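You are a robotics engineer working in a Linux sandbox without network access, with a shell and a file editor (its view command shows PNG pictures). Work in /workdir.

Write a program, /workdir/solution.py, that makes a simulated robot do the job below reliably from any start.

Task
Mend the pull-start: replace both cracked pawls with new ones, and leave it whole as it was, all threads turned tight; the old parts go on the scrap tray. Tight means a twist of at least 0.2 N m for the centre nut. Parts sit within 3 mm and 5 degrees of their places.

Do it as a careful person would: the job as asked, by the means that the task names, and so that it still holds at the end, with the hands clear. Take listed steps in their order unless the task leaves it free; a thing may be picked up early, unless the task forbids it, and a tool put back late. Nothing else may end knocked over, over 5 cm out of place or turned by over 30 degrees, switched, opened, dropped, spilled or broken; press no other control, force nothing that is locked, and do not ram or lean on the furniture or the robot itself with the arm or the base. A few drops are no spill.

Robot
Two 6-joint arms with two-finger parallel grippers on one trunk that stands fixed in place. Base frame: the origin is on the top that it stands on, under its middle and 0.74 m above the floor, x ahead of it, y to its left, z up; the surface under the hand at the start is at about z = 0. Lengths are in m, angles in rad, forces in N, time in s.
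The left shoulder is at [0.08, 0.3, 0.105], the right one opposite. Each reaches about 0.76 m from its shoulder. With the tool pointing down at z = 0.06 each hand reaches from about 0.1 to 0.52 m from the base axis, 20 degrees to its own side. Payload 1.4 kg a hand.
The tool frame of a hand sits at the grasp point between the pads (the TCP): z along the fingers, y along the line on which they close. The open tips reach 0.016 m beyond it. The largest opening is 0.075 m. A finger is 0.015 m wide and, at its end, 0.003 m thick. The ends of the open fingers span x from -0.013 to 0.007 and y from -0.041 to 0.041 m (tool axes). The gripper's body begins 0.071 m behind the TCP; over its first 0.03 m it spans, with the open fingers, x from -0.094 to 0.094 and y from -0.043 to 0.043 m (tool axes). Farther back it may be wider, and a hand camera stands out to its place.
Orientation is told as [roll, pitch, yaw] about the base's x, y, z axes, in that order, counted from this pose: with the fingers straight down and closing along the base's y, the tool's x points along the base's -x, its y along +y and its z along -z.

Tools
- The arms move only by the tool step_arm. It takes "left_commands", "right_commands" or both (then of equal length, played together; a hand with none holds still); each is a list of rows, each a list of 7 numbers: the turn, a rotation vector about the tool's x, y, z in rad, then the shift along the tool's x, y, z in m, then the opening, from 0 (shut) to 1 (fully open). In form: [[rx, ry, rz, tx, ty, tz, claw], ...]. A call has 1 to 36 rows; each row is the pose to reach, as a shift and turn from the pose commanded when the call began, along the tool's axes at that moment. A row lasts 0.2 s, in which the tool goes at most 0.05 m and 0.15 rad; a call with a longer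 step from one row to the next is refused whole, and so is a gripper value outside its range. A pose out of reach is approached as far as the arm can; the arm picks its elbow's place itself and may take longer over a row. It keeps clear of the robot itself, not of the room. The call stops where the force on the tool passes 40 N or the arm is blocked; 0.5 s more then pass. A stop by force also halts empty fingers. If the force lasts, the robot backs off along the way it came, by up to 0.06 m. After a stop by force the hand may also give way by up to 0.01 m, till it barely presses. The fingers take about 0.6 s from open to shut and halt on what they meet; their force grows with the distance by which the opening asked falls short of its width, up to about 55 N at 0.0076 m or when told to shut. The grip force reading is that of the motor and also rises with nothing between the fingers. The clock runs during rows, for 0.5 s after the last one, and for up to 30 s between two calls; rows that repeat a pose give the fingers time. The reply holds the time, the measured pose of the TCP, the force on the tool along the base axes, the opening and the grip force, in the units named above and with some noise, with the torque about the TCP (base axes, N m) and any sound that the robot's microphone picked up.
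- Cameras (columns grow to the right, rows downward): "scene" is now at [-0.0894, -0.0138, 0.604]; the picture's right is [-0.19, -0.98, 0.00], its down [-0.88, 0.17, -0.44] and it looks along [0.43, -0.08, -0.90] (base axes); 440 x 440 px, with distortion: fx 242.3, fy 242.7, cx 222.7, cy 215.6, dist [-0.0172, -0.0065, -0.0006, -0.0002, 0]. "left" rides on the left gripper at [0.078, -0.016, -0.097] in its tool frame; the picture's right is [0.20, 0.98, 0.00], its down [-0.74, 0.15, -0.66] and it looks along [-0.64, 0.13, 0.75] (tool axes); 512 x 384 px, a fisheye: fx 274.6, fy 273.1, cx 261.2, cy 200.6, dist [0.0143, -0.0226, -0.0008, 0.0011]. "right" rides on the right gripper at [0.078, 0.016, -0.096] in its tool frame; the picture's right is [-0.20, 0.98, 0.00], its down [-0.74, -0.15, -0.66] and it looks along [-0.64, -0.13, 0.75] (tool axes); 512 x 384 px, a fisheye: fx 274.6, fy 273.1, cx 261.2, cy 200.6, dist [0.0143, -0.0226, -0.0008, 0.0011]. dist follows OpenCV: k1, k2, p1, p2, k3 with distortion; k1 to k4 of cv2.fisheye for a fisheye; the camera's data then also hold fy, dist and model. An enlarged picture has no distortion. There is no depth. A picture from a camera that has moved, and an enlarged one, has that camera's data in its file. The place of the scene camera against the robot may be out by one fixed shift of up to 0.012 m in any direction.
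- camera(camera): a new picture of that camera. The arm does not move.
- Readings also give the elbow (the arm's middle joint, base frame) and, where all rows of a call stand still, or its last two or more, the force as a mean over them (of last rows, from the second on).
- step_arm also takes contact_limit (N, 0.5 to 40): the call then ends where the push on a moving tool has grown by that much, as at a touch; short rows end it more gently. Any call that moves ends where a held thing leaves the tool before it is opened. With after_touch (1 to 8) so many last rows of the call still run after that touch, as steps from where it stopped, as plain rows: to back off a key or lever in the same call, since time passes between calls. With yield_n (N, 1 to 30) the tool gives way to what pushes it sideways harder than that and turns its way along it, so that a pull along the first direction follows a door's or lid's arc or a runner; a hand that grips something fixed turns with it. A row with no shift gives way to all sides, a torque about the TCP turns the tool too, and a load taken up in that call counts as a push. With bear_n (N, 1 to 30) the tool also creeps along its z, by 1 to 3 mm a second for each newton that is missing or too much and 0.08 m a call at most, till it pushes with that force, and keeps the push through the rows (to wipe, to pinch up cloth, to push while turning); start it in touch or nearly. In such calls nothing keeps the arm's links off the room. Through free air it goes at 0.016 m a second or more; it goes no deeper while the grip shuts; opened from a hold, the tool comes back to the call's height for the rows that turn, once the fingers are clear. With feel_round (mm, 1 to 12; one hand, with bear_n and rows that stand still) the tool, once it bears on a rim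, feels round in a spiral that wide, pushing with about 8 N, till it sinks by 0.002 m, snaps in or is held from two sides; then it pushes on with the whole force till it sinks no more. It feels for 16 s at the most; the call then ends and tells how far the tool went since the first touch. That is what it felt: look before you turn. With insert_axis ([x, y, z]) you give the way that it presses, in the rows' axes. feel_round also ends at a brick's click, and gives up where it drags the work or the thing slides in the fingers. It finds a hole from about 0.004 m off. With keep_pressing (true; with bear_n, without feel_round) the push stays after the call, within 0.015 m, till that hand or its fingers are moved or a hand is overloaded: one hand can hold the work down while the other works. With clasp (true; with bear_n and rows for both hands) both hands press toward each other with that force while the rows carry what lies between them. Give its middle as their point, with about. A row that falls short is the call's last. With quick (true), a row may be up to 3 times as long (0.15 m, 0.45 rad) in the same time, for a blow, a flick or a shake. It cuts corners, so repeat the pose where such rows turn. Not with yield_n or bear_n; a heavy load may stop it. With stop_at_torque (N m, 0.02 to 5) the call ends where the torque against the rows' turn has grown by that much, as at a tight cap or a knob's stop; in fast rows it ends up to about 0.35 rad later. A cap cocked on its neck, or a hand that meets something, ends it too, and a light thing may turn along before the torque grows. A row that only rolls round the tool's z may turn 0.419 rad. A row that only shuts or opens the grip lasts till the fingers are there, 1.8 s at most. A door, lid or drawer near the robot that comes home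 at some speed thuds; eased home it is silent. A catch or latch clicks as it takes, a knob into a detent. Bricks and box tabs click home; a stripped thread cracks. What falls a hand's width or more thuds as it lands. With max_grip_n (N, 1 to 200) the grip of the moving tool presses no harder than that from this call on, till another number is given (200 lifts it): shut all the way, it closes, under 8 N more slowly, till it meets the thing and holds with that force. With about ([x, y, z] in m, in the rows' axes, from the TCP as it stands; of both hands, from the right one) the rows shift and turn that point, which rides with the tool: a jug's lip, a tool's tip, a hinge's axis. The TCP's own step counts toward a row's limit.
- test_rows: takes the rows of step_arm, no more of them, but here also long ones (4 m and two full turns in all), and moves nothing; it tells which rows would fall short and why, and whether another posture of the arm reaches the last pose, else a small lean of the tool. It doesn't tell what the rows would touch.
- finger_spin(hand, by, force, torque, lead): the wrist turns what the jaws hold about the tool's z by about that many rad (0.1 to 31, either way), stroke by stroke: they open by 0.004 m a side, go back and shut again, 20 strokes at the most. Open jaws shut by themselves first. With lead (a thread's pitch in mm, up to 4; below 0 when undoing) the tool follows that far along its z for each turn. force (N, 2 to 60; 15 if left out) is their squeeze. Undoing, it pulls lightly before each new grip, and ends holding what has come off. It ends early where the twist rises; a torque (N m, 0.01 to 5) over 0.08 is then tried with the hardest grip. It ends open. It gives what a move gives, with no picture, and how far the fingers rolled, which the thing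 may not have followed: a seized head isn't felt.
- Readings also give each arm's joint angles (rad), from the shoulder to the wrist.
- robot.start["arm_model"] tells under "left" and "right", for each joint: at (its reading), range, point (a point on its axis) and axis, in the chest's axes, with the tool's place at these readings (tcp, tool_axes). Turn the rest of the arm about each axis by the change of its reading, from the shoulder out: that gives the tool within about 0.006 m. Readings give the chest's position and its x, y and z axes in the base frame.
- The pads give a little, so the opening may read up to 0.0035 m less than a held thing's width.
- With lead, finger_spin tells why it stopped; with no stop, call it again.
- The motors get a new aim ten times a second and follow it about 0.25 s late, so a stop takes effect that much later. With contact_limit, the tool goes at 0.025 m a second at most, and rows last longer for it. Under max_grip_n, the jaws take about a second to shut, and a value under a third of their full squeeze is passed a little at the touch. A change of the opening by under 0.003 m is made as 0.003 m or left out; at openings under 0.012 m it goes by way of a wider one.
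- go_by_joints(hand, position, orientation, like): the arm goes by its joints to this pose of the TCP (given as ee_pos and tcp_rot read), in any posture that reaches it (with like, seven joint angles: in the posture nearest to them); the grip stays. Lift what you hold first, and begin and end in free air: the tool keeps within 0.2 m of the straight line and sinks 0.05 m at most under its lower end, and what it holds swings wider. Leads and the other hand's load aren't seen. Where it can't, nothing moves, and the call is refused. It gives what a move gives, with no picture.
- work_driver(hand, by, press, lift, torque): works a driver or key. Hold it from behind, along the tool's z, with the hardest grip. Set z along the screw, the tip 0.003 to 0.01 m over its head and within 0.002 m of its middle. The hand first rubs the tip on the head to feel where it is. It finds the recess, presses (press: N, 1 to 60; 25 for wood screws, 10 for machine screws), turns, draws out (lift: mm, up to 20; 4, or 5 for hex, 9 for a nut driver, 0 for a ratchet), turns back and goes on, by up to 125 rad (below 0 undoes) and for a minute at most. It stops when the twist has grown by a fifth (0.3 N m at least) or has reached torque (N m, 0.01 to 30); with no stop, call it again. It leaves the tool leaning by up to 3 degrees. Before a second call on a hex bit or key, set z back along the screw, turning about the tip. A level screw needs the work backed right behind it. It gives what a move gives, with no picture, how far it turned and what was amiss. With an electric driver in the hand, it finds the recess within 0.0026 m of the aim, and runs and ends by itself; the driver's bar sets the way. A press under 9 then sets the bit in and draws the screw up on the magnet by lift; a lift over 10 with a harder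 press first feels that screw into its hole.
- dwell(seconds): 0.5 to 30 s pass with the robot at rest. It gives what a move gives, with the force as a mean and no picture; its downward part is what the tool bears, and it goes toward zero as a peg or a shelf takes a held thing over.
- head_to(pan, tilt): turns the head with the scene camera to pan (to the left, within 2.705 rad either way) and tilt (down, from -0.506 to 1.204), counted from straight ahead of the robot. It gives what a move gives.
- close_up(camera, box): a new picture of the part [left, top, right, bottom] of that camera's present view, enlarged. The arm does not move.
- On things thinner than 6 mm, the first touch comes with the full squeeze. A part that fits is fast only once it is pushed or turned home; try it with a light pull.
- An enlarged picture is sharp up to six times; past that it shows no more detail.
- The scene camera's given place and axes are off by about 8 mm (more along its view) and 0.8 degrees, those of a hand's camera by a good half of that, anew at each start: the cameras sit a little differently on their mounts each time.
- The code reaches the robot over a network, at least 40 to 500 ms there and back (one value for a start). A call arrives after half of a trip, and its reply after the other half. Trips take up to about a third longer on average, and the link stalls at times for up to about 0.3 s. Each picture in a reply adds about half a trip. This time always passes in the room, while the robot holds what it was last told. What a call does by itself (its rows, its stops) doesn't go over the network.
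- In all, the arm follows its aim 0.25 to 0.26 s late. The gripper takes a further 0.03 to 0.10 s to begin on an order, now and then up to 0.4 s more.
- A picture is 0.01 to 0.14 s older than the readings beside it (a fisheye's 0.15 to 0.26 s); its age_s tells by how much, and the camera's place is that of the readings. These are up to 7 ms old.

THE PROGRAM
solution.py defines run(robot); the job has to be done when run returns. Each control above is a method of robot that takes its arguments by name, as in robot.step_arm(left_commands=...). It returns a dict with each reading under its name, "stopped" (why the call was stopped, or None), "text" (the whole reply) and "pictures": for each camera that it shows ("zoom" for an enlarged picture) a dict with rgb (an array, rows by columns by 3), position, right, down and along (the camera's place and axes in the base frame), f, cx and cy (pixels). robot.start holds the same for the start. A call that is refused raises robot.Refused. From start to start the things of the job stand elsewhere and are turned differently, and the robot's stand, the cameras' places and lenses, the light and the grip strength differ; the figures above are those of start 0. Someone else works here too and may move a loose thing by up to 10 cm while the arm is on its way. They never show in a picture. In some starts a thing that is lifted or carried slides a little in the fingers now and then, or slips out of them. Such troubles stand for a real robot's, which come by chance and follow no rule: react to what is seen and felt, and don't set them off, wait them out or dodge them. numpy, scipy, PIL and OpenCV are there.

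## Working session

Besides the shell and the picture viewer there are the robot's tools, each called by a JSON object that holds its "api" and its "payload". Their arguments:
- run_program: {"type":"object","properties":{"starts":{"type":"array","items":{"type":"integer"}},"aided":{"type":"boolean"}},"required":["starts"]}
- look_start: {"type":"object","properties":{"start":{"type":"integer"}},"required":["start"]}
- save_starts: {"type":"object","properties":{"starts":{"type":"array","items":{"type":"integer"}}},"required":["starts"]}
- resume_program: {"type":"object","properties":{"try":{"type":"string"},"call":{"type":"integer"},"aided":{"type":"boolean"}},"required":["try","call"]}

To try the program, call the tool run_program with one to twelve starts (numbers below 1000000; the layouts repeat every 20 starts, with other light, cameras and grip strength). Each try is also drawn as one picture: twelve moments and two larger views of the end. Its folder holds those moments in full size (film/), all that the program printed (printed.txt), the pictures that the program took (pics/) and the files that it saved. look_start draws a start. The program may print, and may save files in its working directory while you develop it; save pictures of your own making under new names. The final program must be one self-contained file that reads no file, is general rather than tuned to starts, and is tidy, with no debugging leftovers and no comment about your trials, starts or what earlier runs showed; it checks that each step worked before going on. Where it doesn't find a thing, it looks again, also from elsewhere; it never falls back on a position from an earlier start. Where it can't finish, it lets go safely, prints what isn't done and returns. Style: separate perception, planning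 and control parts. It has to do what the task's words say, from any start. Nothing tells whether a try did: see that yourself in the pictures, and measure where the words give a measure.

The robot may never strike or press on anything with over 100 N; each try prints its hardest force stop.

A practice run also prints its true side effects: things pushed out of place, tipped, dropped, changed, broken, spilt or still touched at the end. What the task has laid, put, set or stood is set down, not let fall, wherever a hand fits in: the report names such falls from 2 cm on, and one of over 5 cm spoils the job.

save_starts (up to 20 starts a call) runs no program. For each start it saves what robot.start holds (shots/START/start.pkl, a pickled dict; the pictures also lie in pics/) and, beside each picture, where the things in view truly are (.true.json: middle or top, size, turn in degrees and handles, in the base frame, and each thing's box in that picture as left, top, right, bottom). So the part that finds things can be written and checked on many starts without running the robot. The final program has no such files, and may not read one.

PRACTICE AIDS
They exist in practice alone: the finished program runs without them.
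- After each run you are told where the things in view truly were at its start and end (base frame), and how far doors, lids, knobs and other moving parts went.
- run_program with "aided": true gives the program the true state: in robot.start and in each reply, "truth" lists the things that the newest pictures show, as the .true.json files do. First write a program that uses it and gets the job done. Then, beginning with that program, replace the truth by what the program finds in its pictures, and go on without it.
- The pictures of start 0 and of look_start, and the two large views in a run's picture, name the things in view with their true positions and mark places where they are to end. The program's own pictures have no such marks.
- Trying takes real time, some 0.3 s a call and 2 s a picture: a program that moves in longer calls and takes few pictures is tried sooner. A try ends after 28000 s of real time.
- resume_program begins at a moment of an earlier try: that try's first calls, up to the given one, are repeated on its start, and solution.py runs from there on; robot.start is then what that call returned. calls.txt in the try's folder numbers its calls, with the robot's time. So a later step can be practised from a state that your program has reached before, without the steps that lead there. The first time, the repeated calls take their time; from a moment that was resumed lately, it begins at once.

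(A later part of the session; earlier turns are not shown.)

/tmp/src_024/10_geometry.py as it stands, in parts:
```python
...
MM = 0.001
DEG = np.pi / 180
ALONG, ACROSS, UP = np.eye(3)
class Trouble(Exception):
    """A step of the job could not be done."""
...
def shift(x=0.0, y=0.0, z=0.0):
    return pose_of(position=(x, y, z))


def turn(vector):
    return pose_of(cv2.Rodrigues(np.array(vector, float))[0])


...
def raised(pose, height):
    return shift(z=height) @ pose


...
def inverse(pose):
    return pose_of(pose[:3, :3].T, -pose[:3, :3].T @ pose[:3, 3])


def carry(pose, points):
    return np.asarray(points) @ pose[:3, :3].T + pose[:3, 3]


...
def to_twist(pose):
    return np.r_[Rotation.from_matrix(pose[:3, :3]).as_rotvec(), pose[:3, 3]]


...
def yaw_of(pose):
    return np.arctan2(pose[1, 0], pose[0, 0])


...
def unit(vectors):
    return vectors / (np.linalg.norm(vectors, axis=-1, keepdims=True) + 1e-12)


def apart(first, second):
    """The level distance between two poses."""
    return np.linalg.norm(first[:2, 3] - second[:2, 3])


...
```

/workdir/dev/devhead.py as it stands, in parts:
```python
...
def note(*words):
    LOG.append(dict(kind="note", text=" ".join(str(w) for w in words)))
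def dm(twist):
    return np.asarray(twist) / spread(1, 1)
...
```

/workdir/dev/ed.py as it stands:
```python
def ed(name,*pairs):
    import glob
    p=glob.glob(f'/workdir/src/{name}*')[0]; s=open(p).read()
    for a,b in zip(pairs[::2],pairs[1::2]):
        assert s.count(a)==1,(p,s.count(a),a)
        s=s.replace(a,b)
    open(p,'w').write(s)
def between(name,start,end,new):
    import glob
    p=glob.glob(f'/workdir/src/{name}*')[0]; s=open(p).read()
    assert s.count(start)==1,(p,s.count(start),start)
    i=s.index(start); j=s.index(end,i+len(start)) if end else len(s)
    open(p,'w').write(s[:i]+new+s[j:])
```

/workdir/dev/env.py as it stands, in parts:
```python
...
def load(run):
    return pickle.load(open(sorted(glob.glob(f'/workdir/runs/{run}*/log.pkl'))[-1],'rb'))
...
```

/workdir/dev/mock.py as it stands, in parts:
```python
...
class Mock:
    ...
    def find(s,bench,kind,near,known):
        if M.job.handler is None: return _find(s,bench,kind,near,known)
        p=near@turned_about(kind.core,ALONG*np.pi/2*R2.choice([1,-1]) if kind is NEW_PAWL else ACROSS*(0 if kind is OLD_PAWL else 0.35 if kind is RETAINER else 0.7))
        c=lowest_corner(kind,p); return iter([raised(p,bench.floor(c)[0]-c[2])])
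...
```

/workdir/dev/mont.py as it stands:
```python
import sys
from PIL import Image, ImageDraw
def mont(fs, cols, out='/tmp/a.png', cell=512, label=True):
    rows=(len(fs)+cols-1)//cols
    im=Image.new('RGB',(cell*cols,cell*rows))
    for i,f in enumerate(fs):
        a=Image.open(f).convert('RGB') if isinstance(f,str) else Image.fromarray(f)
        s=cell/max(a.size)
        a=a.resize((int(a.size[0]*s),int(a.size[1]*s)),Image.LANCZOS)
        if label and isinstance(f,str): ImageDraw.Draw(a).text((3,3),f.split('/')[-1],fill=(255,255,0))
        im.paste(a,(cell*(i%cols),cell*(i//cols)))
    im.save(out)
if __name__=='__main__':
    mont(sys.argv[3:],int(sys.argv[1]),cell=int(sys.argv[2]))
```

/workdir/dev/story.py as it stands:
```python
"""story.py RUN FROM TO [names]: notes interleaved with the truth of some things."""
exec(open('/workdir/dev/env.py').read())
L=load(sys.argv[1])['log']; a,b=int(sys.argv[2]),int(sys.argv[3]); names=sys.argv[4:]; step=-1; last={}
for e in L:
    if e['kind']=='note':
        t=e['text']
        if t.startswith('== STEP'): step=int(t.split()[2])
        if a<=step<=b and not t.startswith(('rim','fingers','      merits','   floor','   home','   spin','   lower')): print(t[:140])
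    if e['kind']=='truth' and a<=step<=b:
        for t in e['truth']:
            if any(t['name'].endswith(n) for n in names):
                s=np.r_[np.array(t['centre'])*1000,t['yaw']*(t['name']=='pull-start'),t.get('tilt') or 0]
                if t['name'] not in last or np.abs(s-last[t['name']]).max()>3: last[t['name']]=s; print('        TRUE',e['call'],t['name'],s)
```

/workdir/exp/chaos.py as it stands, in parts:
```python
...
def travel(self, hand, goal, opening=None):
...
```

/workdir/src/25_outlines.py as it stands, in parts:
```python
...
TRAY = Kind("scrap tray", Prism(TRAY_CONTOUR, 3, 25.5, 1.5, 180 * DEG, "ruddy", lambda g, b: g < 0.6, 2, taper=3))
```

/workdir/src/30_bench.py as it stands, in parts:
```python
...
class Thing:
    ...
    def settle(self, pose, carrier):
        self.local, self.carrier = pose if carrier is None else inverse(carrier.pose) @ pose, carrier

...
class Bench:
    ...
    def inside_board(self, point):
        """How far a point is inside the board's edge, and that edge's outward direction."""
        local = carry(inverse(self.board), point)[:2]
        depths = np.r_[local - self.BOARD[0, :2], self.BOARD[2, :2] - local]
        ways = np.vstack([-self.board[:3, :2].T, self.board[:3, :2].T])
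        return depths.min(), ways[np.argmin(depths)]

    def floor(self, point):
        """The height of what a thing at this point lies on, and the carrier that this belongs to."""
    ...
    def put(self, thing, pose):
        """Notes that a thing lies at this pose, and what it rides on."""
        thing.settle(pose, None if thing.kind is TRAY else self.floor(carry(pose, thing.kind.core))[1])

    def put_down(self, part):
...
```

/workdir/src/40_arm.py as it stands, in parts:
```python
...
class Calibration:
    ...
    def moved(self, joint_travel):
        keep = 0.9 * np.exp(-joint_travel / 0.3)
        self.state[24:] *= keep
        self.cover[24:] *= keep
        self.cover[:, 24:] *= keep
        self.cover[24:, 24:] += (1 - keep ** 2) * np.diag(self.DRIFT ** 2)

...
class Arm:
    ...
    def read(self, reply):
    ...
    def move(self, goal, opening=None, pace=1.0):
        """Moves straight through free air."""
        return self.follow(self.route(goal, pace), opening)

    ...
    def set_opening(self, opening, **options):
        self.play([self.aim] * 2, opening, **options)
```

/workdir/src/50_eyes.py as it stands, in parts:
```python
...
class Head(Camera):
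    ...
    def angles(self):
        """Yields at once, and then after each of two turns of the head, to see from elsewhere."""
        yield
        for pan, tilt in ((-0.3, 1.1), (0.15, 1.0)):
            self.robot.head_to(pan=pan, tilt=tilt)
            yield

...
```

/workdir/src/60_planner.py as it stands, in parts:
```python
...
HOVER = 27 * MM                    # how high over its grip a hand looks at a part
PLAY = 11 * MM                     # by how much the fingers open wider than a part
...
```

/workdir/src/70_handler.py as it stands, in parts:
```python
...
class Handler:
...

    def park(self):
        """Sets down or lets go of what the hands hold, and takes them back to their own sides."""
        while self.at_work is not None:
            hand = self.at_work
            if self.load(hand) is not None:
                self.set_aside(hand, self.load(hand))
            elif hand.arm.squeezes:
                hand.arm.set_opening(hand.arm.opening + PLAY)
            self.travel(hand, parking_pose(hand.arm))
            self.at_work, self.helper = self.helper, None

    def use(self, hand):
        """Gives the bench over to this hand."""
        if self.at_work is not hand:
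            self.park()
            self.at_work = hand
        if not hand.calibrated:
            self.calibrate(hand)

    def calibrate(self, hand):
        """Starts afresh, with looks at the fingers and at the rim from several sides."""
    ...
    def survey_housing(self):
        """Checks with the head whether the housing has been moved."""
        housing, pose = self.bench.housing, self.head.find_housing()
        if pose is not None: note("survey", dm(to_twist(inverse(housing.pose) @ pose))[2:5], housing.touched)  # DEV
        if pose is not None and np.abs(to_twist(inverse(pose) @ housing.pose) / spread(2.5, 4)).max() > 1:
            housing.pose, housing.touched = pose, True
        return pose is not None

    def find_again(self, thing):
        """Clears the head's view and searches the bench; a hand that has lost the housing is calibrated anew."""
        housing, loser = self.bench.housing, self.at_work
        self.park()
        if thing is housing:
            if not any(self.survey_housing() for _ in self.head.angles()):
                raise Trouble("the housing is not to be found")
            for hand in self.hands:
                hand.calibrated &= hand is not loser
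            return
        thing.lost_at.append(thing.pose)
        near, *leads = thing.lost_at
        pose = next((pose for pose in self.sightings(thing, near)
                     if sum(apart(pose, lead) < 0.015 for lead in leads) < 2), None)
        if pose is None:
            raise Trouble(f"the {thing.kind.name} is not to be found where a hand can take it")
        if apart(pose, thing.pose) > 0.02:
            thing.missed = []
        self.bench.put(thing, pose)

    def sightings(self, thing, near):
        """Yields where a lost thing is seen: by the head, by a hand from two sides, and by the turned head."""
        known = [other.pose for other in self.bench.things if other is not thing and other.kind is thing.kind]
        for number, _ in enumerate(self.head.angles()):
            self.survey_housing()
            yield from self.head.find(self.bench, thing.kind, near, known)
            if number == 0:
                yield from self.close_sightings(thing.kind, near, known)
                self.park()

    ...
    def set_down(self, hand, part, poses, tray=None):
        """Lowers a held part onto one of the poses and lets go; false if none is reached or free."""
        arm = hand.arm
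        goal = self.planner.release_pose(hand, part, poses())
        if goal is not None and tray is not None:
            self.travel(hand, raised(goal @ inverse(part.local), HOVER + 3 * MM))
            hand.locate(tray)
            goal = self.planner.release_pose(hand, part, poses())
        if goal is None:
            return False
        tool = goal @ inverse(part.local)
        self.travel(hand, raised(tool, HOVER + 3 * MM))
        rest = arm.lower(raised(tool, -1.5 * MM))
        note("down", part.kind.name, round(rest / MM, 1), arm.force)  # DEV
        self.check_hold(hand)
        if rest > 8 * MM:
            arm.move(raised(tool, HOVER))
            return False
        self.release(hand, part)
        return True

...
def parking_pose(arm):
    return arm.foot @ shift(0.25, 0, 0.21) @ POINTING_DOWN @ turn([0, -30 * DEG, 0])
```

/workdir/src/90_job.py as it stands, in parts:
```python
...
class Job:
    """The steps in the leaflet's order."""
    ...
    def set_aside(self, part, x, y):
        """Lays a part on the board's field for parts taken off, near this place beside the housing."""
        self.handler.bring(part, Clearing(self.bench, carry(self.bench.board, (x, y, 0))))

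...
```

{"api": "run_program", "payload": {"starts": [343,340,358,349], "aided": true}}

```text
start 343: the program ran to its end; ended at 284 s after 183 calls; force stops 0; side effects: none; picture: runs/034_start343/film.png
truly, at the start (base frame, m): white pawl middle [0.308, -0.179, 0.017], turned -21.0 degrees; white pawl middle [0.211, -0.153, 0.017], turned 78.0 degrees; pawl retainer middle [0.315, 0.05, 0.059], turned -90.0 degrees; centre nut middle [0.315, 0.05, 0.079], turned -90.0 degrees; cracked pawl middle [0.286, 0.036, 0.047], turned -105.0 degrees; cracked pawl middle [0.344, 0.064, 0.047], turned 75.0 degrees; scrap tray middle [0.411, -0.147, 0.024], turned 95.0 degrees; blue t-shirt middle [0.376, -0.467, 0.05], its own corners (two of the hem, then the upper outer ends) [[0.419, -0.368, 0.006], [0.4, -0.4, 0.005], [0.336, -0.37, 0.034], [0.351, -0.37, 0.008]], the middle of its top edge [0.355, -0.525, 0.082], 12% lying open; washing basket middle [0.37, -0.47, 0.045], turned 0.0 degrees; pull-start middle [0.341, 0.05, 0.046], turned -90.0 degrees; pull-start job board middle [0.35, 0.05, 0.005], turned -90.0 degrees; pull-start leaflet middle [0.638, 0.019, 0.133], turned -90.0 degrees
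truly, at the end (base frame, m): white pawl middle [0.308, -0.179, 0.017], turned -21.0 degrees; white pawl middle [0.211, -0.153, 0.017], turned 78.0 degrees; pawl retainer middle [0.314, 0.048, 0.059], turned -90.0 degrees; friction washer middle [0.315, 0.049, 0.068], turned -86.0 degrees; centre nut middle [0.315, 0.048, 0.086], turned -26.0 degrees; cracked pawl middle [0.286, 0.034, 0.047], turned -104.0 degrees; cracked pawl middle [0.343, 0.062, 0.047], turned 76.0 degrees; scrap tray middle [0.411, -0.147, 0.024], turned 95.0 degrees; blue t-shirt middle [0.376, -0.467, 0.05], its own corners (two of the hem, then the upper outer ends) [[0.419, -0.368, 0.006], [0.4, -0.4, 0.005], [0.336, -0.37, 0.034], [0.351, -0.37, 0.008]], the middle of its top edge [0.355, -0.525, 0.082], 12% lying open; washing basket middle [0.37, -0.47, 0.045], turned 0.0 degrees; pull-start middle [0.341, 0.048, 0.046], turned -90.0 degrees; pull-start job board middle [0.35, 0.05, 0.005], turned -90.0 degrees
The washer slipped out of the left hand.
The nut slipped out of the left hand.
Both pawls are replaced and the nut is tight.

start 340: the program ran to its end; ended at 334 s after 188 calls; force stops 0; side effects: none; picture: runs/034_start340/film.png
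truly, at the start (base frame, m): white pawl middle [0.255, -0.03, 0.017], turned 138.0 degrees; white pawl middle [0.175, -0.058, 0.017], turned -99.0 degrees; pawl retainer middle [0.265, 0.1, 0.059], turned -90.0 degrees; friction washer middle [0.265, 0.1, 0.068], turned -90.0 degrees; centre nut middle [0.265, 0.1, 0.079], turned -90.0 degrees; cracked pawl middle [0.236, 0.086, 0.047], turned -105.0 degrees; cracked pawl middle [0.294, 0.114, 0.047], turned 75.0 degrees; scrap tray middle [0.405, -0.101, 0.024], turned -102.0 degrees; blue t-shirt middle [0.326, -0.417, 0.05], its own corners (two of the hem, then the upper outer ends) [[0.369, -0.318, 0.006], [0.35, -0.35, 0.005], [0.286, -0.32, 0.034], [0.301, -0.32, 0.008]], the middle of its top edge [0.305, -0.475, 0.082], 12% lying open; washing basket middle [0.32, -0.42, 0.045], turned 0.0 degrees; pull-start job board middle [0.3, 0.1, 0.005], turned -90.0 degrees; pull-start middle [0.291, 0.1, 0.046], turned -90.0 degrees; pull-start leaflet middle [0.576, 0.096, 0.133], turned -89.0 degrees
truly, at the end (base frame, m): white pawl middle [0.255, -0.03, 0.017], turned 138.0 degrees; white pawl middle [0.175, -0.058, 0.017], turned -99.0 degrees; pawl retainer middle [0.265, 0.099, 0.059], turned -89.0 degrees; friction washer middle [0.265, 0.099, 0.068], turned -88.0 degrees; centre nut middle [0.265, 0.099, 0.086], turned -13.0 degrees; cracked pawl middle [0.236, 0.085, 0.047], turned -105.0 degrees; cracked pawl middle [0.293, 0.113, 0.047], turned 75.0 degrees; scrap tray middle [0.405, -0.101, 0.024], turned -102.0 degrees; blue t-shirt middle [0.326, -0.417, 0.05], its own corners (two of the hem, then the upper outer ends) [[0.369, -0.318, 0.006], [0.35, -0.35, 0.005], [0.286, -0.32, 0.034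], [0.301, -0.32, 0.008]], the middle of its top edge [0.305, -0.475, 0.082], 12% lying open; washing basket middle [0.32, -0.42, 0.045], turned 0.0 degrees; pull-start middle [0.291, 0.1, 0.046], turned -90.0 degrees; pull-start job board middle [0.3, 0.1, 0.005], turned -90.0 degrees; pull-start leaflet middle [0.576, 0.096, 0.133], turned -89.0 degrees
The washer slipped out of the left hand.
The nut slipped out of the left hand.
Both pawls are replaced and the nut is tight.

start 358: the program ran to its end; ended at 387 s after 224 calls; force stops 0; side effects: none; picture: runs/034_start358/film.png
truly, at the start (base frame, m): white pawl middle [0.178, -0.033, 0.017], turned 178.0 degrees; white pawl middle [0.169, 0.004, 0.017], turned -160.0 degrees; pawl retainer middle [0.265, 0.15, 0.059], turned -90.0 degrees; friction washer middle [0.265, 0.15, 0.068], turned -90.0 degrees; centre nut middle [0.265, 0.15, 0.079], turned -90.0 degrees; cracked pawl middle [0.236, 0.136, 0.047], turned -105.0 degrees; cracked pawl middle [0.294, 0.164, 0.047], turned 75.0 degrees; scrap tray middle [0.335, -0.066, 0.024], turned -111.0 degrees; blue t-shirt middle [0.326, -0.367, 0.05], its own corners (two of the hem, then the upper outer ends) [[0.369, -0.268, 0.006], [0.35, -0.3, 0.005], [0.286, -0.27, 0.035], [0.301, -0.27, 0.008]], the middle of its top edge [0.304, -0.426, 0.082], 12% lying open; washing basket middle [0.32, -0.37, 0.045], turned 0.0 degrees; pull-start job board middle [0.3, 0.15, 0.005], turned -90.0 degrees; pull-start middle [0.291, 0.15, 0.046], turned -90.0 degrees; pull-start leaflet middle [0.58, 0.15, 0.133], turned -90.0 degrees
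truly, at the end (base frame, m): white pawl middle [0.178, -0.033, 0.017], turned 178.0 degrees; white pawl middle [0.169, 0.004, 0.017], turned -160.0 degrees; pawl retainer middle [0.264, 0.151, 0.059], turned -90.0 degrees; friction washer middle [0.264, 0.151, 0.068], turned -54.0 degrees; centre nut middle [0.264, 0.151, 0.086], turned -36.0 degrees; cracked pawl middle [0.235, 0.138, 0.047], turned -106.0 degrees; cracked pawl middle [0.293, 0.165, 0.047], turned 75.0 degrees; scrap tray middle [0.335, -0.066, 0.024], turned -111.0 degrees; blue t-shirt middle [0.326, -0.367, 0.05], its own corners (two of the hem, then the upper outer ends) [[0.369, -0.268, 0.006], [0.35, -0.3, 0.005], [0.286, -0.27, 0.034], [0.301, -0.27, 0.008]], the middle of its top edge [0.304, -0.425, 0.082], 12% lying open; washing basket middle [0.32, -0.37, 0.045], turned 0.0 degrees; pull-start middle [0.29, 0.151, 0.046], turned -90.0 degrees; pull-start job board middle [0.3, 0.15, 0.005], turned -90.0 degrees; pull-start leaflet middle [0.58, 0.15, 0.133], turned -90.0 degrees
The washer slipped out of the left hand.
The washer slipped out of the left hand.
The nut slipped out of the left hand.
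Both pawls are replaced and the nut is tight.

start 349: the program ran to its end; ended at 640 s after 280 calls; force stops 0; side effects: none; picture: runs/034_start349/film.png
truly, at the start (base frame, m): white pawl middle [0.299, -0.076, 0.017], turned -77.0 degrees; white pawl middle [0.184, -0.105, 0.013], turned -2.0 degrees; pawl retainer middle [0.315, 0.1, 0.059], turned -90.0 degrees; friction washer middle [0.315, 0.1, 0.068], turned -90.0 degrees; centre nut middle [0.315, 0.1, 0.079], turned -90.0 degrees; cracked pawl middle [0.286, 0.086, 0.047], turned -105.0 degrees; cracked pawl middle [0.344, 0.114, 0.047], turned 75.0 degrees; scrap tray middle [0.461, -0.087, 0.024], turned -95.0 degrees; blue t-shirt middle [0.376, -0.417, 0.05], its own corners (two of the hem, then the upper outer ends) [[0.419, -0.318, 0.006], [0.4, -0.35, 0.005], [0.336, -0.32, 0.034], [0.351, -0.32, 0.008]], the middle of its top edge [0.355, -0.475, 0.082], 12% lying open; washing basket middle [0.37, -0.42, 0.045], turned 0.0 degrees; pull-start middle [0.341, 0.1, 0.046], turned -90.0 degrees; pull-start job board middle [0.35, 0.1, 0.005], turned -90.0 degrees; pull-start leaflet middle [0.63, 0.1, 0.133], turned -90.0 degrees
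truly, at the end (base frame, m): white pawl middle [0.299, -0.076, 0.017], turned -77.0 degrees; white pawl middle [0.184, -0.105, 0.013], turned -2.0 degrees; pawl retainer middle [0.315, 0.099, 0.059], turned -90.0 degrees; friction washer middle [0.315, 0.1, 0.068], turned -88.0 degrees; centre nut middle [0.315, 0.1, 0.086], turned 134.0 degrees; cracked pawl middle [0.287, 0.085, 0.047], turned -105.0 degrees; cracked pawl middle [0.344, 0.113, 0.047], turned 74.0 degrees; scrap tray middle [0.461, -0.087, 0.024], turned -95.0 degrees; blue t-shirt middle [0.376, -0.417, 0.05], its own corners (two of the hem, then the upper outer ends) [[0.419, -0.318, 0.006], [0.4, -0.35, 0.005], [0.336, -0.32, 0.034], [0.351, -0.32, 0.008]], the middle of its top edge [0.355, -0.475, 0.082], 12% lying open; washing basket middle [0.37, -0.42, 0.045], turned 0.0 degrees; pull-start middle [0.341, 0.1, 0.046], turned -89.0 degrees; pull-start job board middle [0.35, 0.1, 0.005], turned -90.0 degrees; pull-start leaflet middle [0.63, 0.1, 0.133], turned -90.0 degrees
The washer slipped out of the left hand.
The nut slipped out of the left hand.
Both pawls are replaced and the nut is tight.
```

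```bash
cd /workdir; python3 dev/story.py 033_start338 5 6 tray | grep -v "tumbled" | cut -c1-140 | sed -n 1,70p; cat runs/033_start338/printed.txt; grep -l "LOST scrap tray" runs/*/notes.txt
```

```text
== STEP 5 scrap the first cracked pawl call 144 t 285.6 02:04:46
leg cracked pawl left 0.22 True [  0. -10.   0.] [-66.54 340.74 -54.13  13.4 ]
        TRUE 145 scrap tray [335. -66.  24.  -0.   0.]
locate cracked pawl [-0.01 -0.13 -0.07 -0.92 -0.18  0.53] 0.81 0
grip cracked pawl 12.0 [-0.43  0.12  0.26  0.86  0.15 -0.47]
        TRUE 153 scrap tray [ 276. -122.   24.   -0.    0.]
DROP cracked pawl 4 [327.02 -30.38  53.15]
        TRUE 154 scrap tray [ 265. -131.   24.   -0.    0.]
LOST cracked pawl
survey [-0.13 -0.25 -0.52] False
scan scene cracked pawl fit_resting [   0.02   -0.08 -104.52  312.96   43.26   10.89] 0.9
leg cracked pawl right 0.21 True [ 15.69  -0.   179.32] [158.46 323.11 -98.78  13.4 ]
survey [-0.13 -0.25 -0.52] False
locate cracked pawl [ 0.04 -0.08  0.09  0.31  1.8   0.89] 0.93 0
grip cracked pawl 12.0 [ 0.18 -0.25 -0.37 -0.19 -0.55 -0.75]
locate scrap tray [  1.17   0.97 -90.04  11.05  18.24   0.18] 0.0 0
LOST scrap tray
        TRUE 186 scrap tray [ 274. -134.   39.   -0.   22.]
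down cracked pawl 25.0 [-3.6 -1.5 16.8]
        TRUE 187 scrap tray [ 268. -135.   24.   -0.    0.]
        TRUE 188 scrap tray [ 352. -135.   24.   -0.    0.]
down cracked pawl 28.1 [-0.8 -0.5 13. ]
down cracked pawl 26.8 [-0.4 -1.2 11.6]
down cracked pawl 2.7 [0.2 0.3 1.6]
locate cracked pawl [ 0.13 -0.19  0.04  3.66  0.42  1.48] 0.85 0
survey [-0.13 -0.18 -0.52] False
scan scene scrap tray fit_resting [   0.74   -1.44  -81.14  348.25 -144.85   12.47] 0.91
leg cracked pawl right 0.28 True [  0.   0. 180.] [-171.15  344.56 -121.14   14.47]
locate cracked pawl [ 0.06  0.02 -0.21  0.8   0.04  0.82] 0.87 0
grip cracked pawl 12.0 [ 0.12 -0.22 -0.2  -0.45  0.55 -0.11]
locate scrap tray [-2.12  0.19  0.67  1.71  5.44 -0.45] 0.84 1
down cracked pawl 3.9 [-1.1 -0.7  2.3]
locate cracked pawl [-0.01  0.03 -0.28  0.64  0.13  3.29] 0.8 0
== STEP 6 scrap the second cracked pawl call 220 t 405.6 02:08:36
leg cracked pawl left 0.13 True [ 31.26  -0.   177.27] [  99.52  349.93 -122.04   14.17]
locate cracked pawl [-0.03  0.01  1.21  1.65  0.51  0.45] 0.73 0
grip cracked pawl 12.0 [-0.29 -0.03  0.42  0.24  0.18  0.03]
locate scrap tray [ 0.87  0.85 -0.53 -3.27 -5.67  1.69] 0.86 0
down cracked pawl 2.2 [-1.6  1.6 -0.4]
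locate cracked pawl [ 0.07  0.26 -0.25 -0.01  0.74  0.31] 0.89 0
The nut slipped out of the left hand.
The retainer slipped out of the left hand.
The cracked pawl slipped out of the left hand.
The new pawl slipped out of the left hand.
The retainer slipped out of the left hand.
Both pawls are replaced and the nut is tight.
runs/012_start24/notes.txt
runs/015_start106/notes.txt
runs/016_start127/notes.txt
runs/018_start152/notes.txt
runs/033_start338/notes.txt
```

```bash
cd /workdir; for r in 012_start24 015_start106 016_start127 018_start152; do echo == $r; grep -A7 "LOST scrap tray" runs/$r/notes.txt | grep -v "rim\|lower\|floor\|home" | cut -c1-130; done
cat > /tmp/moved.py <<'E'
exec(open('/workdir/dev/env.py').read())
import os
# things that move while not held, in aided runs without chaos
for f in sorted(glob.glob('/workdir/runs/0[0-9][0-9]_*/log.pkl')):
    try: L=pickle.load(open(f,'rb'))['log']
    except Exception as e: continue
    last={}; step=-1; out=[]
    for e in L:
        if e['kind']=='note' and e['text'].startswith('== STEP'): step=e['text'].split()[2]
        if e['kind']=='truth':
            for t in e['truth']:
                if t['name'] in('scrap tray','pull-start','pull-start leaflet','washing basket','pull-start job board'):
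                    c=np.array(t['centre'])*1000
                    if t['name'] in last and np.linalg.norm(c-last[t['name']])>25: out.append((t['name'],step,e['call'],(c-last[t['name']]).round()[:2].tolist()))
                    last[t['name']]=c
    if out: print(f.split('/')[-2],out[:4])
E
python3 /tmp/moved.py; grep -h "LOST" runs/01[2-9]*/notes.txt runs/02[0-3]*/notes.txt | sort | uniq -c
```

```text
== 012_start24
LOST scrap tray
down cracked pawl 1.3 [-0.4  0.  -0.1]
locate cracked pawl [-0.17 -0.01  0.56  0.31  0.02 -1.3 ] 0.85
head scrap tray [   1.01   -1.43  -90.32  407.48 -158.31   12.  ] 0.98
== STEP 6 scrap the second cracked pawl call 179 t 265.1 14:34:35
leg cracked pawl right 0.15 True [  0. -10.   0.] [ -45.33  407.62 -134.32   14.  ]
--
LOST scrap tray
down cracked pawl -0.1 [1.8 1.  0.9]
locate cracked pawl [-0.16  1.07 -0.27 -0.99  0.68 -3.11] 0.94
head scrap tray [   1.03   -1.39  -90.34  407.31 -158.27   11.96] 0.98
leg cracked pawl right 0.24 True [0. 0. 0.] [ -45.35  407.45 -134.27   13.96]
== 015_start106
LOST scrap tray
down cracked pawl 2.8 [ 1.2 -0.5  0.5]
locate cracked pawl [-0.07  0.4  -0.35 -3.21  0.48 -0.46] 0.89
survey [-0.02 -0.18 -0.05] False
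scan scene scrap tray fit_resting [   1.05   -1.19  -81.55  390.32 -102.75   12.29] 0.97
== 016_start127
LOST scrap tray
down cracked pawl 10.3 [2.4 0.9 5.3]
down cracked pawl 10.3 [1.1 0.5 5.3]
down cracked pawl 7.8 [1.7 1.1 5.8]
== 018_start152
LOST scrap tray
down cracked pawl 8.7 [-4.   4.1 -1.1]
HINDERED the left arm cannot reach a place
HINDERED the left arm cannot reach a place
HINDERED the left arm cannot reach a place
HINDERED the left arm cannot reach a place
HINDERED the left arm cannot reach a place
      6     note("LOST", getattr(lost, "kind", [0])[0])  # DEV
      5 LOST 0
     38 LOST cracked pawl
      2 LOST housing
     41 LOST new pawl
     43 LOST nut
     31 LOST retainer
      5 LOST scrap tray
     26 LOST washerTraceback (most recent call last):
  File "/tmp/moved.py", line 9, in <module>
    if e['kind']=='note' and e['text'].startswith('== STEP'): step=e['text'].split()[2]
       ~^^^^^^^^
KeyError: 'kind'
```

```bash
cd /workdir; sed -i "s/    for e in L:/    for e in [e for e in L if isinstance(e,dict) and 'kind' in e]:/; s/('scrap tray','pull-start'/('scrap tray','pull-start'/" /tmp/moved.py; timeout 500 python3 /tmp/moved.py; python3 - <<'E'
exec(open('/workdir/dev/env.py').read())
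L=load('033_start338')['log']
for e in L:
    if e['kind']=='truth' and 148<=e['call']<=156:
        print(e['call'],[(t['name'],np.round(np.array(t['centre'])*1000).tolist(),t['yaw'],t.get('tilt')) for t in e['truth'] if 'tray' in t['name']])
    if e['kind']=='play' and 290<e['t']<310: print('   play',e['side'],round(e['t'],1),e['pose'][:3,3]/MM,e['F'],e['stopped'])
E
sed -n 146,158p runs/033_start338/calls.txt
```

```text
009_start0 [('pull-start', '12', 445, [-31.0, -10.0]), ('pull-start', '12', 467, [8.0, 45.0]), ('pull-start', '12', 514, [-21.0, -49.0]), ('pull-start', '12', 537, [36.0, 38.0])]
009_start15 [('pull-start', '12', 410, [-11.0, 49.0]), ('pull-start', '12', 489, [-48.0, -6.0]), ('pull-start', '12', 496, [47.0, -10.0])]
009_start2 [('pull-start', '12', 415, [-34.0, 36.0]), ('pull-start', '12', 423, [25.0, -24.0]), ('pull-start', '12', 445, [-41.0, -15.0]), ('pull-start', '12', 489, [52.0, -8.0])]
009_start5 [('pull-start', '12', 387, [-25.0, -30.0]), ('pull-start', '12', 418, [51.0, -7.0]), ('pull-start', '12', 424, [-33.0, 40.0]), ('pull-start', '12', 454, [-5.0, -34.0])]
016_start127 [('scrap tray', '6', 221, [61.0, -66.0])]
023_start222 [('pull-start', '13', 374, [21.0, 54.0]), ('pull-start', '13', 415, [-20.0, -50.0])]
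023_start231 [('pull-start', '13', 462, [35.0, -22.0]), ('pull-start', '13', 497, [-30.0, 13.0])]
023_start234 [('pull-start', '13', 461, [32.0, -16.0]), ('pull-start', '13', 501, [-25.0, 11.0])]
023_start239 [('pull-start', '13', 420, [21.0, 52.0]), ('pull-start', '13', 461, [-23.0, -54.0])]
031_start300 [('pull-start', '1', 107, [-53.0, -23.0])]
033_start338 [('scrap tray', '5', 153, [-59.0, -56.0]), ('scrap tray', '5', 188, [84.0, 0.0])]
   play left 290.6 [236.13 129.81  89.92] [ 1.7 -1.   0.3] None
148 [('scrap tray', [335.0, -66.0, 24.0], -111.0, 0)]
   play left 293.0 [233.4  129.95  62.29] [ 0.5  0.8 -1.3] None
149 [('scrap tray', [335.0, -66.0, 24.0], -111.0, 0)]
   play left 294.5 [234.61 130.97  62.13] [ 1.1 -0.6  0.1] None
150 [('scrap tray', [335.0, -66.0, 24.0], -111.0, 0)]
   play left 296.2 [234.91 130.87  62.11] [-0.2 -0.2  0.5] None
151 [('scrap tray', [335.0, -66.0, 24.0], -111.0, 0)]
   play left 298.3 [234.7  131.28  82.78] [ 0.7 -1.1 -0.3] None
152 [('scrap tray', [335.0, -66.0, 24.0], -111.0, 0)]
153 [('scrap tray', [276.0, -122.0, 24.0], -112.0, 0)]
   play left 300.9 [326.39 -28.59  67.72] [-2.   4.2 -1.7] None
154 [('scrap tray', [265.0, -131.0, 24.0], -112.0, 0)]
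   play left 302.6 [325.96 -27.54  84.3 ] [ 0.1 -0.9  0.1] None
155 [('scrap tray', [265.0, -131.0, 24.0], -112.0, 0)]
   play left 304.3 [326.37 -27.33  84.31] [-0.5  0.3 -1. ] None
156 [('scrap tray', [265.0, -131.0, 24.0], -112.0, 0)]
   play left 305.8 [326.62 -26.29  98.64] [-1.4  0.6 -1.5] None
146 290.8 s camera
147 291.1 s close_up
148 293.0 s step_arm
149 294.5 s step_arm
150 296.2 s step_arm
151 298.3 s step_arm
152 298.5 s camera
153 300.9 s step_arm
154 302.6 s step_arm
155 304.3 s step_arm
156 305.8 s step_arm
157 310.3 s step_arm
158 310.5 s camera
```

```bash
cd /workdir; python3 - <<'E'
exec(open('/workdir/dev/env.py').read())
L=load('016_start127')['log']; last=None
for e in L:
    if e['kind']=='truth' and 215<=e['call']<=275:
        s=[(t['name'][:7],np.round(np.array(t['centre'])*1000).astype(int).tolist(),t['yaw'],t.get('tilt')) for t in e['truth'] if 'tray' in t['name'] or 'crack' in t['name']]
        if s!=last: print(e['call'],s)
        last=s
E
grep -A22 "LOST scrap tray" runs/016_start127/notes.txt | grep -v "rim\|lower\|floor\|home" | cut -c1-130
cat > /tmp/moved2.py <<'E'
exec(open('/workdir/dev/env.py').read())
for f in sorted(glob.glob('/workdir/runs/0[0-9][0-9]_*/log.pkl')):
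    try: L=pickle.load(open(f,'rb'))['log']
    except Exception as e: continue
    first=None; step=-1; prev=None
    for e in [e for e in L if isinstance(e,dict) and 'kind' in e]:
        if e['kind']=='note' and e['text'].startswith('== STEP'): step=int(e['text'].split()[2])
        if e['kind']=='truth' and 0<=step<=8:
            P=[np.array(t['centre'])*1000 for t in e['truth'] if t['name']=='white pawl']
            if len(P)!=2: continue
            if prev is not None:
                for p,q in zip(P,prev):
                    if p[2]<19 and q[2]<19 and min(np.linalg.norm(p-r) for r in prev)>25: print(f.split('/')[-2],step,e['call'],q.round(),p.round())
            prev=P
E
timeout 500 python3 /tmp/moved2.py | head -30
```

```text
215 [('cracked', [345, -79, 21], -66.0, 0), ('cracked', [274, -20, 17], -90.0, 90), ('scrap t', [356, -103, 24], -66.0, 0)]
220 [('cracked', [345, -79, 21], -66.0, 0), ('cracked', [273, -20, 17], -89.0, 89), ('scrap t', [356, -103, 24], -66.0, 0)]
221 [('cracked', [402, -147, 21], -55.0, 0), ('cracked', [368, -120, 41], -155.0, 90), ('scrap t', [417, -169, 24], -55.0, 0)]
224 [('cracked', [406, -161, 21], -53.0, 0), ('cracked', [396, -197, 42], -150.0, 90), ('scrap t', [422, -185, 24], -52.0, 0)]
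225 [('cracked', [401, -164, 20], -51.0, 0), ('cracked', [396, -197, 21], -150.0, 90), ('scrap t', [416, -189, 23], -51.0, 0)]
226 [('cracked', [398, -165, 21], -51.0, 0), ('cracked', [394, -197, 36], -150.0, 90), ('scrap t', [413, -191, 24], -51.0, 0)]
227 [('cracked', [398, -165, 21], -51.0, 0), ('cracked', [395, -198, 43], -155.0, 90), ('scrap t', [413, -191, 24], -51.0, 0)]
228 [('cracked', [398, -165, 20], -51.0, 0), ('cracked', [394, -198, 21], -155.0, 90), ('scrap t', [413, -191, 23], -51.0, 0)]
229 [('cracked', [398, -165, 21], -51.0, 0), ('cracked', [393, -198, 38], -155.0, 90), ('scrap t', [413, -191, 24], -51.0, 0)]
230 [('cracked', [398, -165, 21], -51.0, 0), ('cracked', [289, -169, 41], -150.0, 90), ('scrap t', [413, -191, 24], -51.0, 0)]
231 [('cracked', [398, -165, 21], -51.0, 0), ('cracked', [288, -169, 17], -150.0, 90), ('scrap t', [413, -191, 24], -51.0, 0)]
246 [('cracked', [398, -165, 21], -51.0, 0), ('cracked', [430, -208, 46], 174.0, 90), ('scrap t', [413, -191, 24], -51.0, 0)]
249 [('cracked', [398, -165, 21], -51.0, 0), ('cracked', [432, -209, 43], 174.0, 90), ('scrap t', [413, -191, 24], -51.0, 0)]
250 [('cracked', [398, -165, 21], -51.0, 0), ('cracked', [431, -210, 21], 174.0, 90), ('scrap t', [413, -191, 23], -51.0, 0)]
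251 [('cracked', [398, -165, 21], -51.0, 0), ('cracked', [429, -210, 38], 174.0, 90), ('scrap t', [413, -191, 24], -51.0, 0)]
252 [('cracked', [398, -165, 21], -51.0, 0), ('cracked', [305, -213, 41], -180.0, 90), ('scrap t', [413, -191, 24], -51.0, 0)]
253 [('cracked', [398, -165, 21], -51.0, 0), ('cracked', [304, -214, 17], -180.0, 90), ('scrap t', [413, -191, 24], -51.0, 0)]
262 [('cracked', [398, -165, 21], -51.0, 0), ('cracked', [304, -213, 17], -180.0, 90), ('scrap t', [413, -191, 24], -51.0, 0)]
263 [('cracked', [398, -165, 21], -51.0, 0), ('cracked', [430, -212, 45], 174.0, 90), ('scrap t', [413, -191, 24], -51.0, 0)]
266 [('cracked', [398, -165, 21], -51.0, 0), ('cracked', [431, -211, 44], 174.0, 90), ('scrap t', [413, -191, 24], -51.0, 0)]
267 [('cracked', [398, -165, 21], -51.0, 0), ('cracked', [431, -210, 21], 174.0, 90), ('scrap t', [413, -191, 23], -51.0, 0)]
268 [('cracked', [398, -165, 21], -51.0, 0), ('cracked', [430, -210, 39], 174.0, 90), ('scrap t', [413, -191, 24], -51.0, 0)]
269 [('cracked', [398, -165, 21], -51.0, 0), ('cracked', [305, -213, 40], -180.0, 90), ('scrap t', [413, -191, 24], -51.0, 0)]
270 [('cracked', [398, -165, 21], -51.0, 0), ('cracked', [304, -214, 17], -180.0, 90), ('scrap t', [413, -191, 24], -51.0, 0)]
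271 [('cracked', [398, -165, 21], -51.0, 0), ('cracked', [304, -214, 37], -180.0, 90), ('scrap t', [413, -191, 24], -51.0, 0)]
272 [('cracked', [398, -165, 21], -51.0, 0), ('cracked', [305, -214, 39], 174.0, 90), ('scrap t', [413, -191, 24], -51.0, 0)]
273 [('cracked', [398, -165, 21], -51.0, 0), ('cracked', [304, -214, 17], 174.0, 90), ('scrap t', [413, -191, 24], -51.0, 0)]
LOST scrap tray
down cracked pawl 10.3 [2.4 0.9 5.3]
down cracked pawl 10.3 [1.1 0.5 5.3]
down cracked pawl 7.8 [1.7 1.1 5.8]
locate cracked pawl [-0.01 -0.02  0.13 -6.05  1.48 -6.69] 0.52
      merits 110 91
   tumbled cracked pawl 0.94 89 [ 274.78 -172.05   24.13]
      merits 113 97
   tumbled cracked pawl 0.94 90 [ 274.79 -172.05   24.12]
survey [ 0.02  0.86 -0.46] False
scan scene scrap tray fit_resting [  -0.65   -1.26  -51.53  401.37 -192.04   11.73] 0.77
leg cracked pawl right 0.28 True [  0.   0. 180.] [ 173.47  416.3  -210.83   13.73]
locate cracked pawl [ -0.52   0.88   0.29  -6.79   0.7  -13.28] 0.51
      merits 106 87
   tumbled cracked pawl 0.94 89 [ 274.76 -171.83   23.7 ]
      merits 108 90
   tumbled cracked pawl 0.94 89 [ 274.76 -171.83   23.69]
009_start2 7 186 [160. -26.  17.] [221. -64.  17.]
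012_start27 8 168 [ 132. -111.   12.] [ 90. -66.   7.]
012_start27 8 169 [ 90. -66.   7.] [ 79. -37.   7.]
012_start38 8 186 [178. -33.  17.] [ 193. -120.   17.]
016_start120 7 225 [175. -58.  17.] [ 201. -105.   17.]
016_start122 8 244 [166. -73.  17.] [ 184. -121.   17.]
016_start129 8 338 [ 183. -105.   13.] [142. -61.   6.]
016_start137 8 322 [117.  -9.   6.] [149. -19.   6.]
016_start137 8 332 [149. -19.   6.] [164.  80.   6.]
018_start143 8 509 [ 309. -179.   17.] [ 307. -129.   17.]
018_start144 8 280 [ 250. -150.   17.] [235. -85.  17.]
018_start149 8 310 [ 183. -105.   13.] [ 156. -125.    6.]
023_start234 8 222 [284. -26.  17.] [207. -32.  17.]
023_start239 7 161 [218. -29.  17.] [223. -90.  17.]
031_start300 7 229 [175. -58.  17.] [186. -35.  17.]
031_start305 7 205 [ 242. -172.   17.] [ 221. -137.   17.]
031_start307 7 383 [179. -74.  17.] [201. -43.  17.]
031_start316 7 198 [204. -75.  17.] [236. -11.  17.]
033_start303 7 182 [ 308. -180.   17.] [242. -75.  17.]
033_start321 7 284 [ 271. -136.   17.] [233. -74.  17.]
033_start321 7 295 [233. -74.  17.] [ 252. -158.   17.]
033_start328 7 257 [238. -59.  17.] [258.   1.  17.]
033_start333 7 203 [170. -63.  17.] [189. -38.  17.]
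033_start335 8 244 [121. -33.   6.] [165.  13.  17.]
033_start338 8 267 [178. -33.  17.] [204.  36.  18.]
```

```bash
cd /workdir; cat > /tmp/e2.py <<'E'
exec(open('/workdir/dev/ed.py').read())
between('70','    def park(self):','    def use(self, hand):','''    def stand_back(self):
        """Takes the hands back to their own sides.  One that carries a part keeps it and stays at work."""
        while self.at_work is not None:
            hand = self.at_work
            if hand.arm.squeezes and self.load(hand) is None:
                hand.arm.set_opening(hand.arm.opening + PLAY)
            self.travel(hand, parking_pose(hand.arm))
            if self.load(hand) is not None:
                return
            self.at_work, self.helper = self.helper, None

    def park(self):
        """Sets a carried part down and takes the hands back."""
        if self.at_work is not None and self.load(self.at_work) is not None:
            self.set_aside(self.at_work, self.load(self.at_work))
        self.stand_back()

''')
ed('70','''    def find_again(self, thing):
''','''    def survey_tray(self):
        """Checks with the head whether the tray has been moved."""
        tray = self.bench.tray
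        pose = next(self.head.find(self.bench, TRAY, tray.pose, []), tray.pose)
        note("tray", dm(to_twist(inverse(tray.pose) @ pose))[2:5])  # DEV
        if apart(pose, tray.pose) > 0.015:
            self.bench.put(tray, pose)

    def find_again(self, thing):
''',
'''        self.park()
        if thing is housing:
            if not any(self.survey_housing() for _ in self.head.angles()):
                raise Trouble("the housing is not to be found")
            for hand in self.hands:
''','''        self.stand_back()
        if thing is not self.bench.tray:
            self.survey_tray()
        if thing is housing:
            if not any(self.survey_housing() for _ in self.head.angles()):
                raise Trouble("the housing is not to be found")
            self.park()
            for hand in self.hands:
''',
'''            if number == 0:
                yield from''','''            if number == 0:
                self.park()
                yield from''',
'''            arm.move(raised(tool, HOVER))
            return False
''','''            arm.move(raised(tool, rest + HOVER))
            self.stand_back()
            self.survey_tray()
            return False
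''')
ed('30','''        thing.settle(pose, None if thing.kind is TRAY else self.floor(carry(pose, thing.kind.core))[1])
''','''        if thing is self.tray:         # looks the same from both ends, and takes along what lies in it
            half_turns = round(yaw_of(inverse(thing.pose) @ pose) / np.pi)
            thing.settle(pose @ turn(UP * np.pi * half_turns), None)
        else:
            thing.settle(pose, self.floor(carry(pose, thing.kind.core))[1])
''')
E
python3 /tmp/e2.py; cat > exp/traymove.py <<'E'
STOP_AFTER = 6
_scrap = Job.scrap
def scrap(self, number):
    seed = int(self.head.robot.start["pictures"]["scene"]["rgb"].sum())
    rng = np.random.default_rng(seed + number)
    if FAKE:
        tray = self.bench.tray
        for _ in range(50):
            way = unit(np.r_[rng.normal(size=2), 0]) * rng.uniform(0.025, 0.1)
            pose = shift(*way) @ tray.pose @ turn(UP * rng.uniform(-12, 12) * DEG)
            if apart(pose, self.bench.housing.pose) > 0.17 and self.bench.inside_board(pose[:3, 3])[0] > 0.02 and all(apart(pose, p.pose) > 0.08 for p in self.bench.new_pawls): break
        note("FAKE", way / MM); tray.local = pose
    return _scrap(self, number)
Job.scrap = scrap
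E
(cat exp/traymove.py; echo "FAKE = False") > /tmp/x.py; python3 dev/build.py /tmp/x.py; python3 dev/mock.py 0 18 | cut -c1-150
```

```text
2492 lines
Both pawls are replaced and the nut is tight.
0 sim 727 calls 263 cpu 27 wL0.26 rL0.29 cR0.15 cL0.18~ cR0.27 nL0.2~ nL0.2 nL0.28 rL0.29 wL0.26 nL0.22
Both pawls are replaced and the nut is tight.
18 sim 691 calls 248 cpu 27 wL0.27 rL0.29 cL0.22 cL0.16 nL0.2 nL0.27 rL0.29 wL0.27 nL0.23
```

{"api": "run_program", "payload": {"starts": [338,127], "aided": true}}

```text
start 338: the program ran to its end; ended at 240 s after 155 calls; force stops 0; side effects: none; picture: runs/035_start338/film.png
truly, at the start (base frame, m): white pawl middle [0.178, -0.033, 0.017], turned 178.0 degrees; white pawl middle [0.169, 0.004, 0.017], turned -160.0 degrees; pawl retainer middle [0.265, 0.15, 0.059], turned -90.0 degrees; friction washer middle [0.265, 0.15, 0.068], turned -90.0 degrees; centre nut middle [0.265, 0.15, 0.079], turned -90.0 degrees; cracked pawl middle [0.236, 0.136, 0.047], turned -105.0 degrees; cracked pawl middle [0.294, 0.164, 0.047], turned 75.0 degrees; scrap tray middle [0.335, -0.066, 0.024], turned -111.0 degrees; blue t-shirt middle [0.326, -0.367, 0.05], its own corners (two of the hem, then the upper outer ends) [[0.369, -0.268, 0.006], [0.35, -0.3, 0.005], [0.286, -0.27, 0.035], [0.301, -0.27, 0.008]], the middle of its top edge [0.304, -0.426, 0.082], 12% lying open; washing basket middle [0.32, -0.37, 0.045], turned 0.0 degrees; pull-start job board middle [0.3, 0.15, 0.005], turned -90.0 degrees; pull-start middle [0.291, 0.15, 0.046], turned -90.0 degrees; pull-start leaflet middle [0.58, 0.15, 0.133], turned -90.0 degrees
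truly, at the end (base frame, m): white pawl middle [0.178, -0.033, 0.017], turned 178.0 degrees; white pawl middle [0.169, 0.004, 0.017], turned -160.0 degrees; pawl retainer middle [0.358, 0.284, 0.017], turned -30.0 degrees; friction washer middle [0.315, 0.343, 0.014], turned -30.0 degrees; centre nut middle [0.271, 0.313, 0.018], turned -22.0 degrees; cracked pawl middle [0.347, -0.046, 0.021], turned -67.0 degrees; cracked pawl middle [0.324, -0.088, 0.021], turned 114.0 degrees; scrap tray middle [0.335, -0.066, 0.024], turned -111.0 degrees; blue t-shirt middle [0.326, -0.367, 0.05], its own corners (two of the hem, then the upper outer ends) [[0.369, -0.268, 0.006], [0.35, -0.3, 0.005], [0.286, -0.27, 0.034], [0.301, -0.27, 0.008]], the middle of its top edge [0.304, -0.426, 0.082], 12% lying open; washing basket middle [0.32, -0.37, 0.045], turned 0.0 degrees; pull-start middle [0.29, 0.151, 0.046], turned -90.0 degrees; pull-start job board middle [0.3, 0.15, 0.005], turned -90.0 degrees; pull-start leaflet middle [0.58, 0.15, 0.133], turned -90.0 degrees
The nut slipped out of the left hand.
Both pawls are replaced and the nut is tight.

start 127: the program ran to its end; ended at 270 s after 155 calls; force stops 0; side effects: none; picture: runs/035_start127/film.png
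truly, at the start (base frame, m): white pawl middle [0.132, -0.112, 0.012], turned 172.0 degrees; white pawl middle [0.179, -0.073, 0.017], turned 10.0 degrees; pawl retainer middle [0.265, 0.1, 0.059], turned -90.0 degrees; centre nut middle [0.265, 0.1, 0.079], turned -90.0 degrees; cracked pawl middle [0.236, 0.086, 0.047], turned -105.0 degrees; cracked pawl middle [0.294, 0.114, 0.047], turned 75.0 degrees; scrap tray middle [0.356, -0.103, 0.024], turned -66.0 degrees; blue t-shirt middle [0.326, -0.417, 0.05], its own corners (two of the hem, then the upper outer ends) [[0.369, -0.318, 0.006], [0.35, -0.35, 0.005], [0.286, -0.32, 0.034], [0.301, -0.32, 0.008]], the middle of its top edge [0.305, -0.475, 0.082], 12% lying open; washing basket middle [0.32, -0.42, 0.045], turned 0.0 degrees; pull-start job board middle [0.3, 0.1, 0.005], turned -90.0 degrees; pull-start middle [0.291, 0.1, 0.046], turned -90.0 degrees; pull-start leaflet middle [0.578, 0.094, 0.133], turned -93.0 degrees
truly, at the end (base frame, m): white pawl middle [0.132, -0.111, 0.012], turned 172.0 degrees; white pawl middle [0.179, -0.073, 0.017], turned 10.0 degrees; pawl retainer middle [0.359, 0.235, 0.017], turned -29.0 degrees; friction washer middle [0.33, 0.295, 0.014], turned -30.0 degrees; centre nut middle [0.272, 0.294, 0.018], turned -20.0 degrees; cracked pawl middle [0.347, -0.079, 0.021], turned -66.0 degrees; cracked pawl middle [0.366, -0.126, 0.021], turned 114.0 degrees; scrap tray middle [0.356, -0.103, 0.024], turned -66.0 degrees; blue t-shirt middle [0.326, -0.417, 0.05], its own corners (two of the hem, then the upper outer ends) [[0.369, -0.318, 0.006], [0.35, -0.35, 0.005], [0.286, -0.32, 0.034], [0.301, -0.32, 0.008]], the middle of its top edge [0.305, -0.475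, 0.082], 12% lying open; washing basket middle [0.32, -0.42, 0.045], turned 0.0 degrees; pull-start middle [0.291, 0.1, 0.046], turned -90.0 degrees; pull-start job board middle [0.3, 0.1, 0.005], turned -90.0 degrees; pull-start leaflet middle [0.578, 0.094, 0.133], turned -93.0 degrees
Both pawls are replaced and the nut is tight.
```

```bash
cd /workdir; (cat exp/traymove.py; echo "FAKE = True") > /tmp/x.py; python3 dev/build.py /tmp/x.py
```

```text
2492 lines
```

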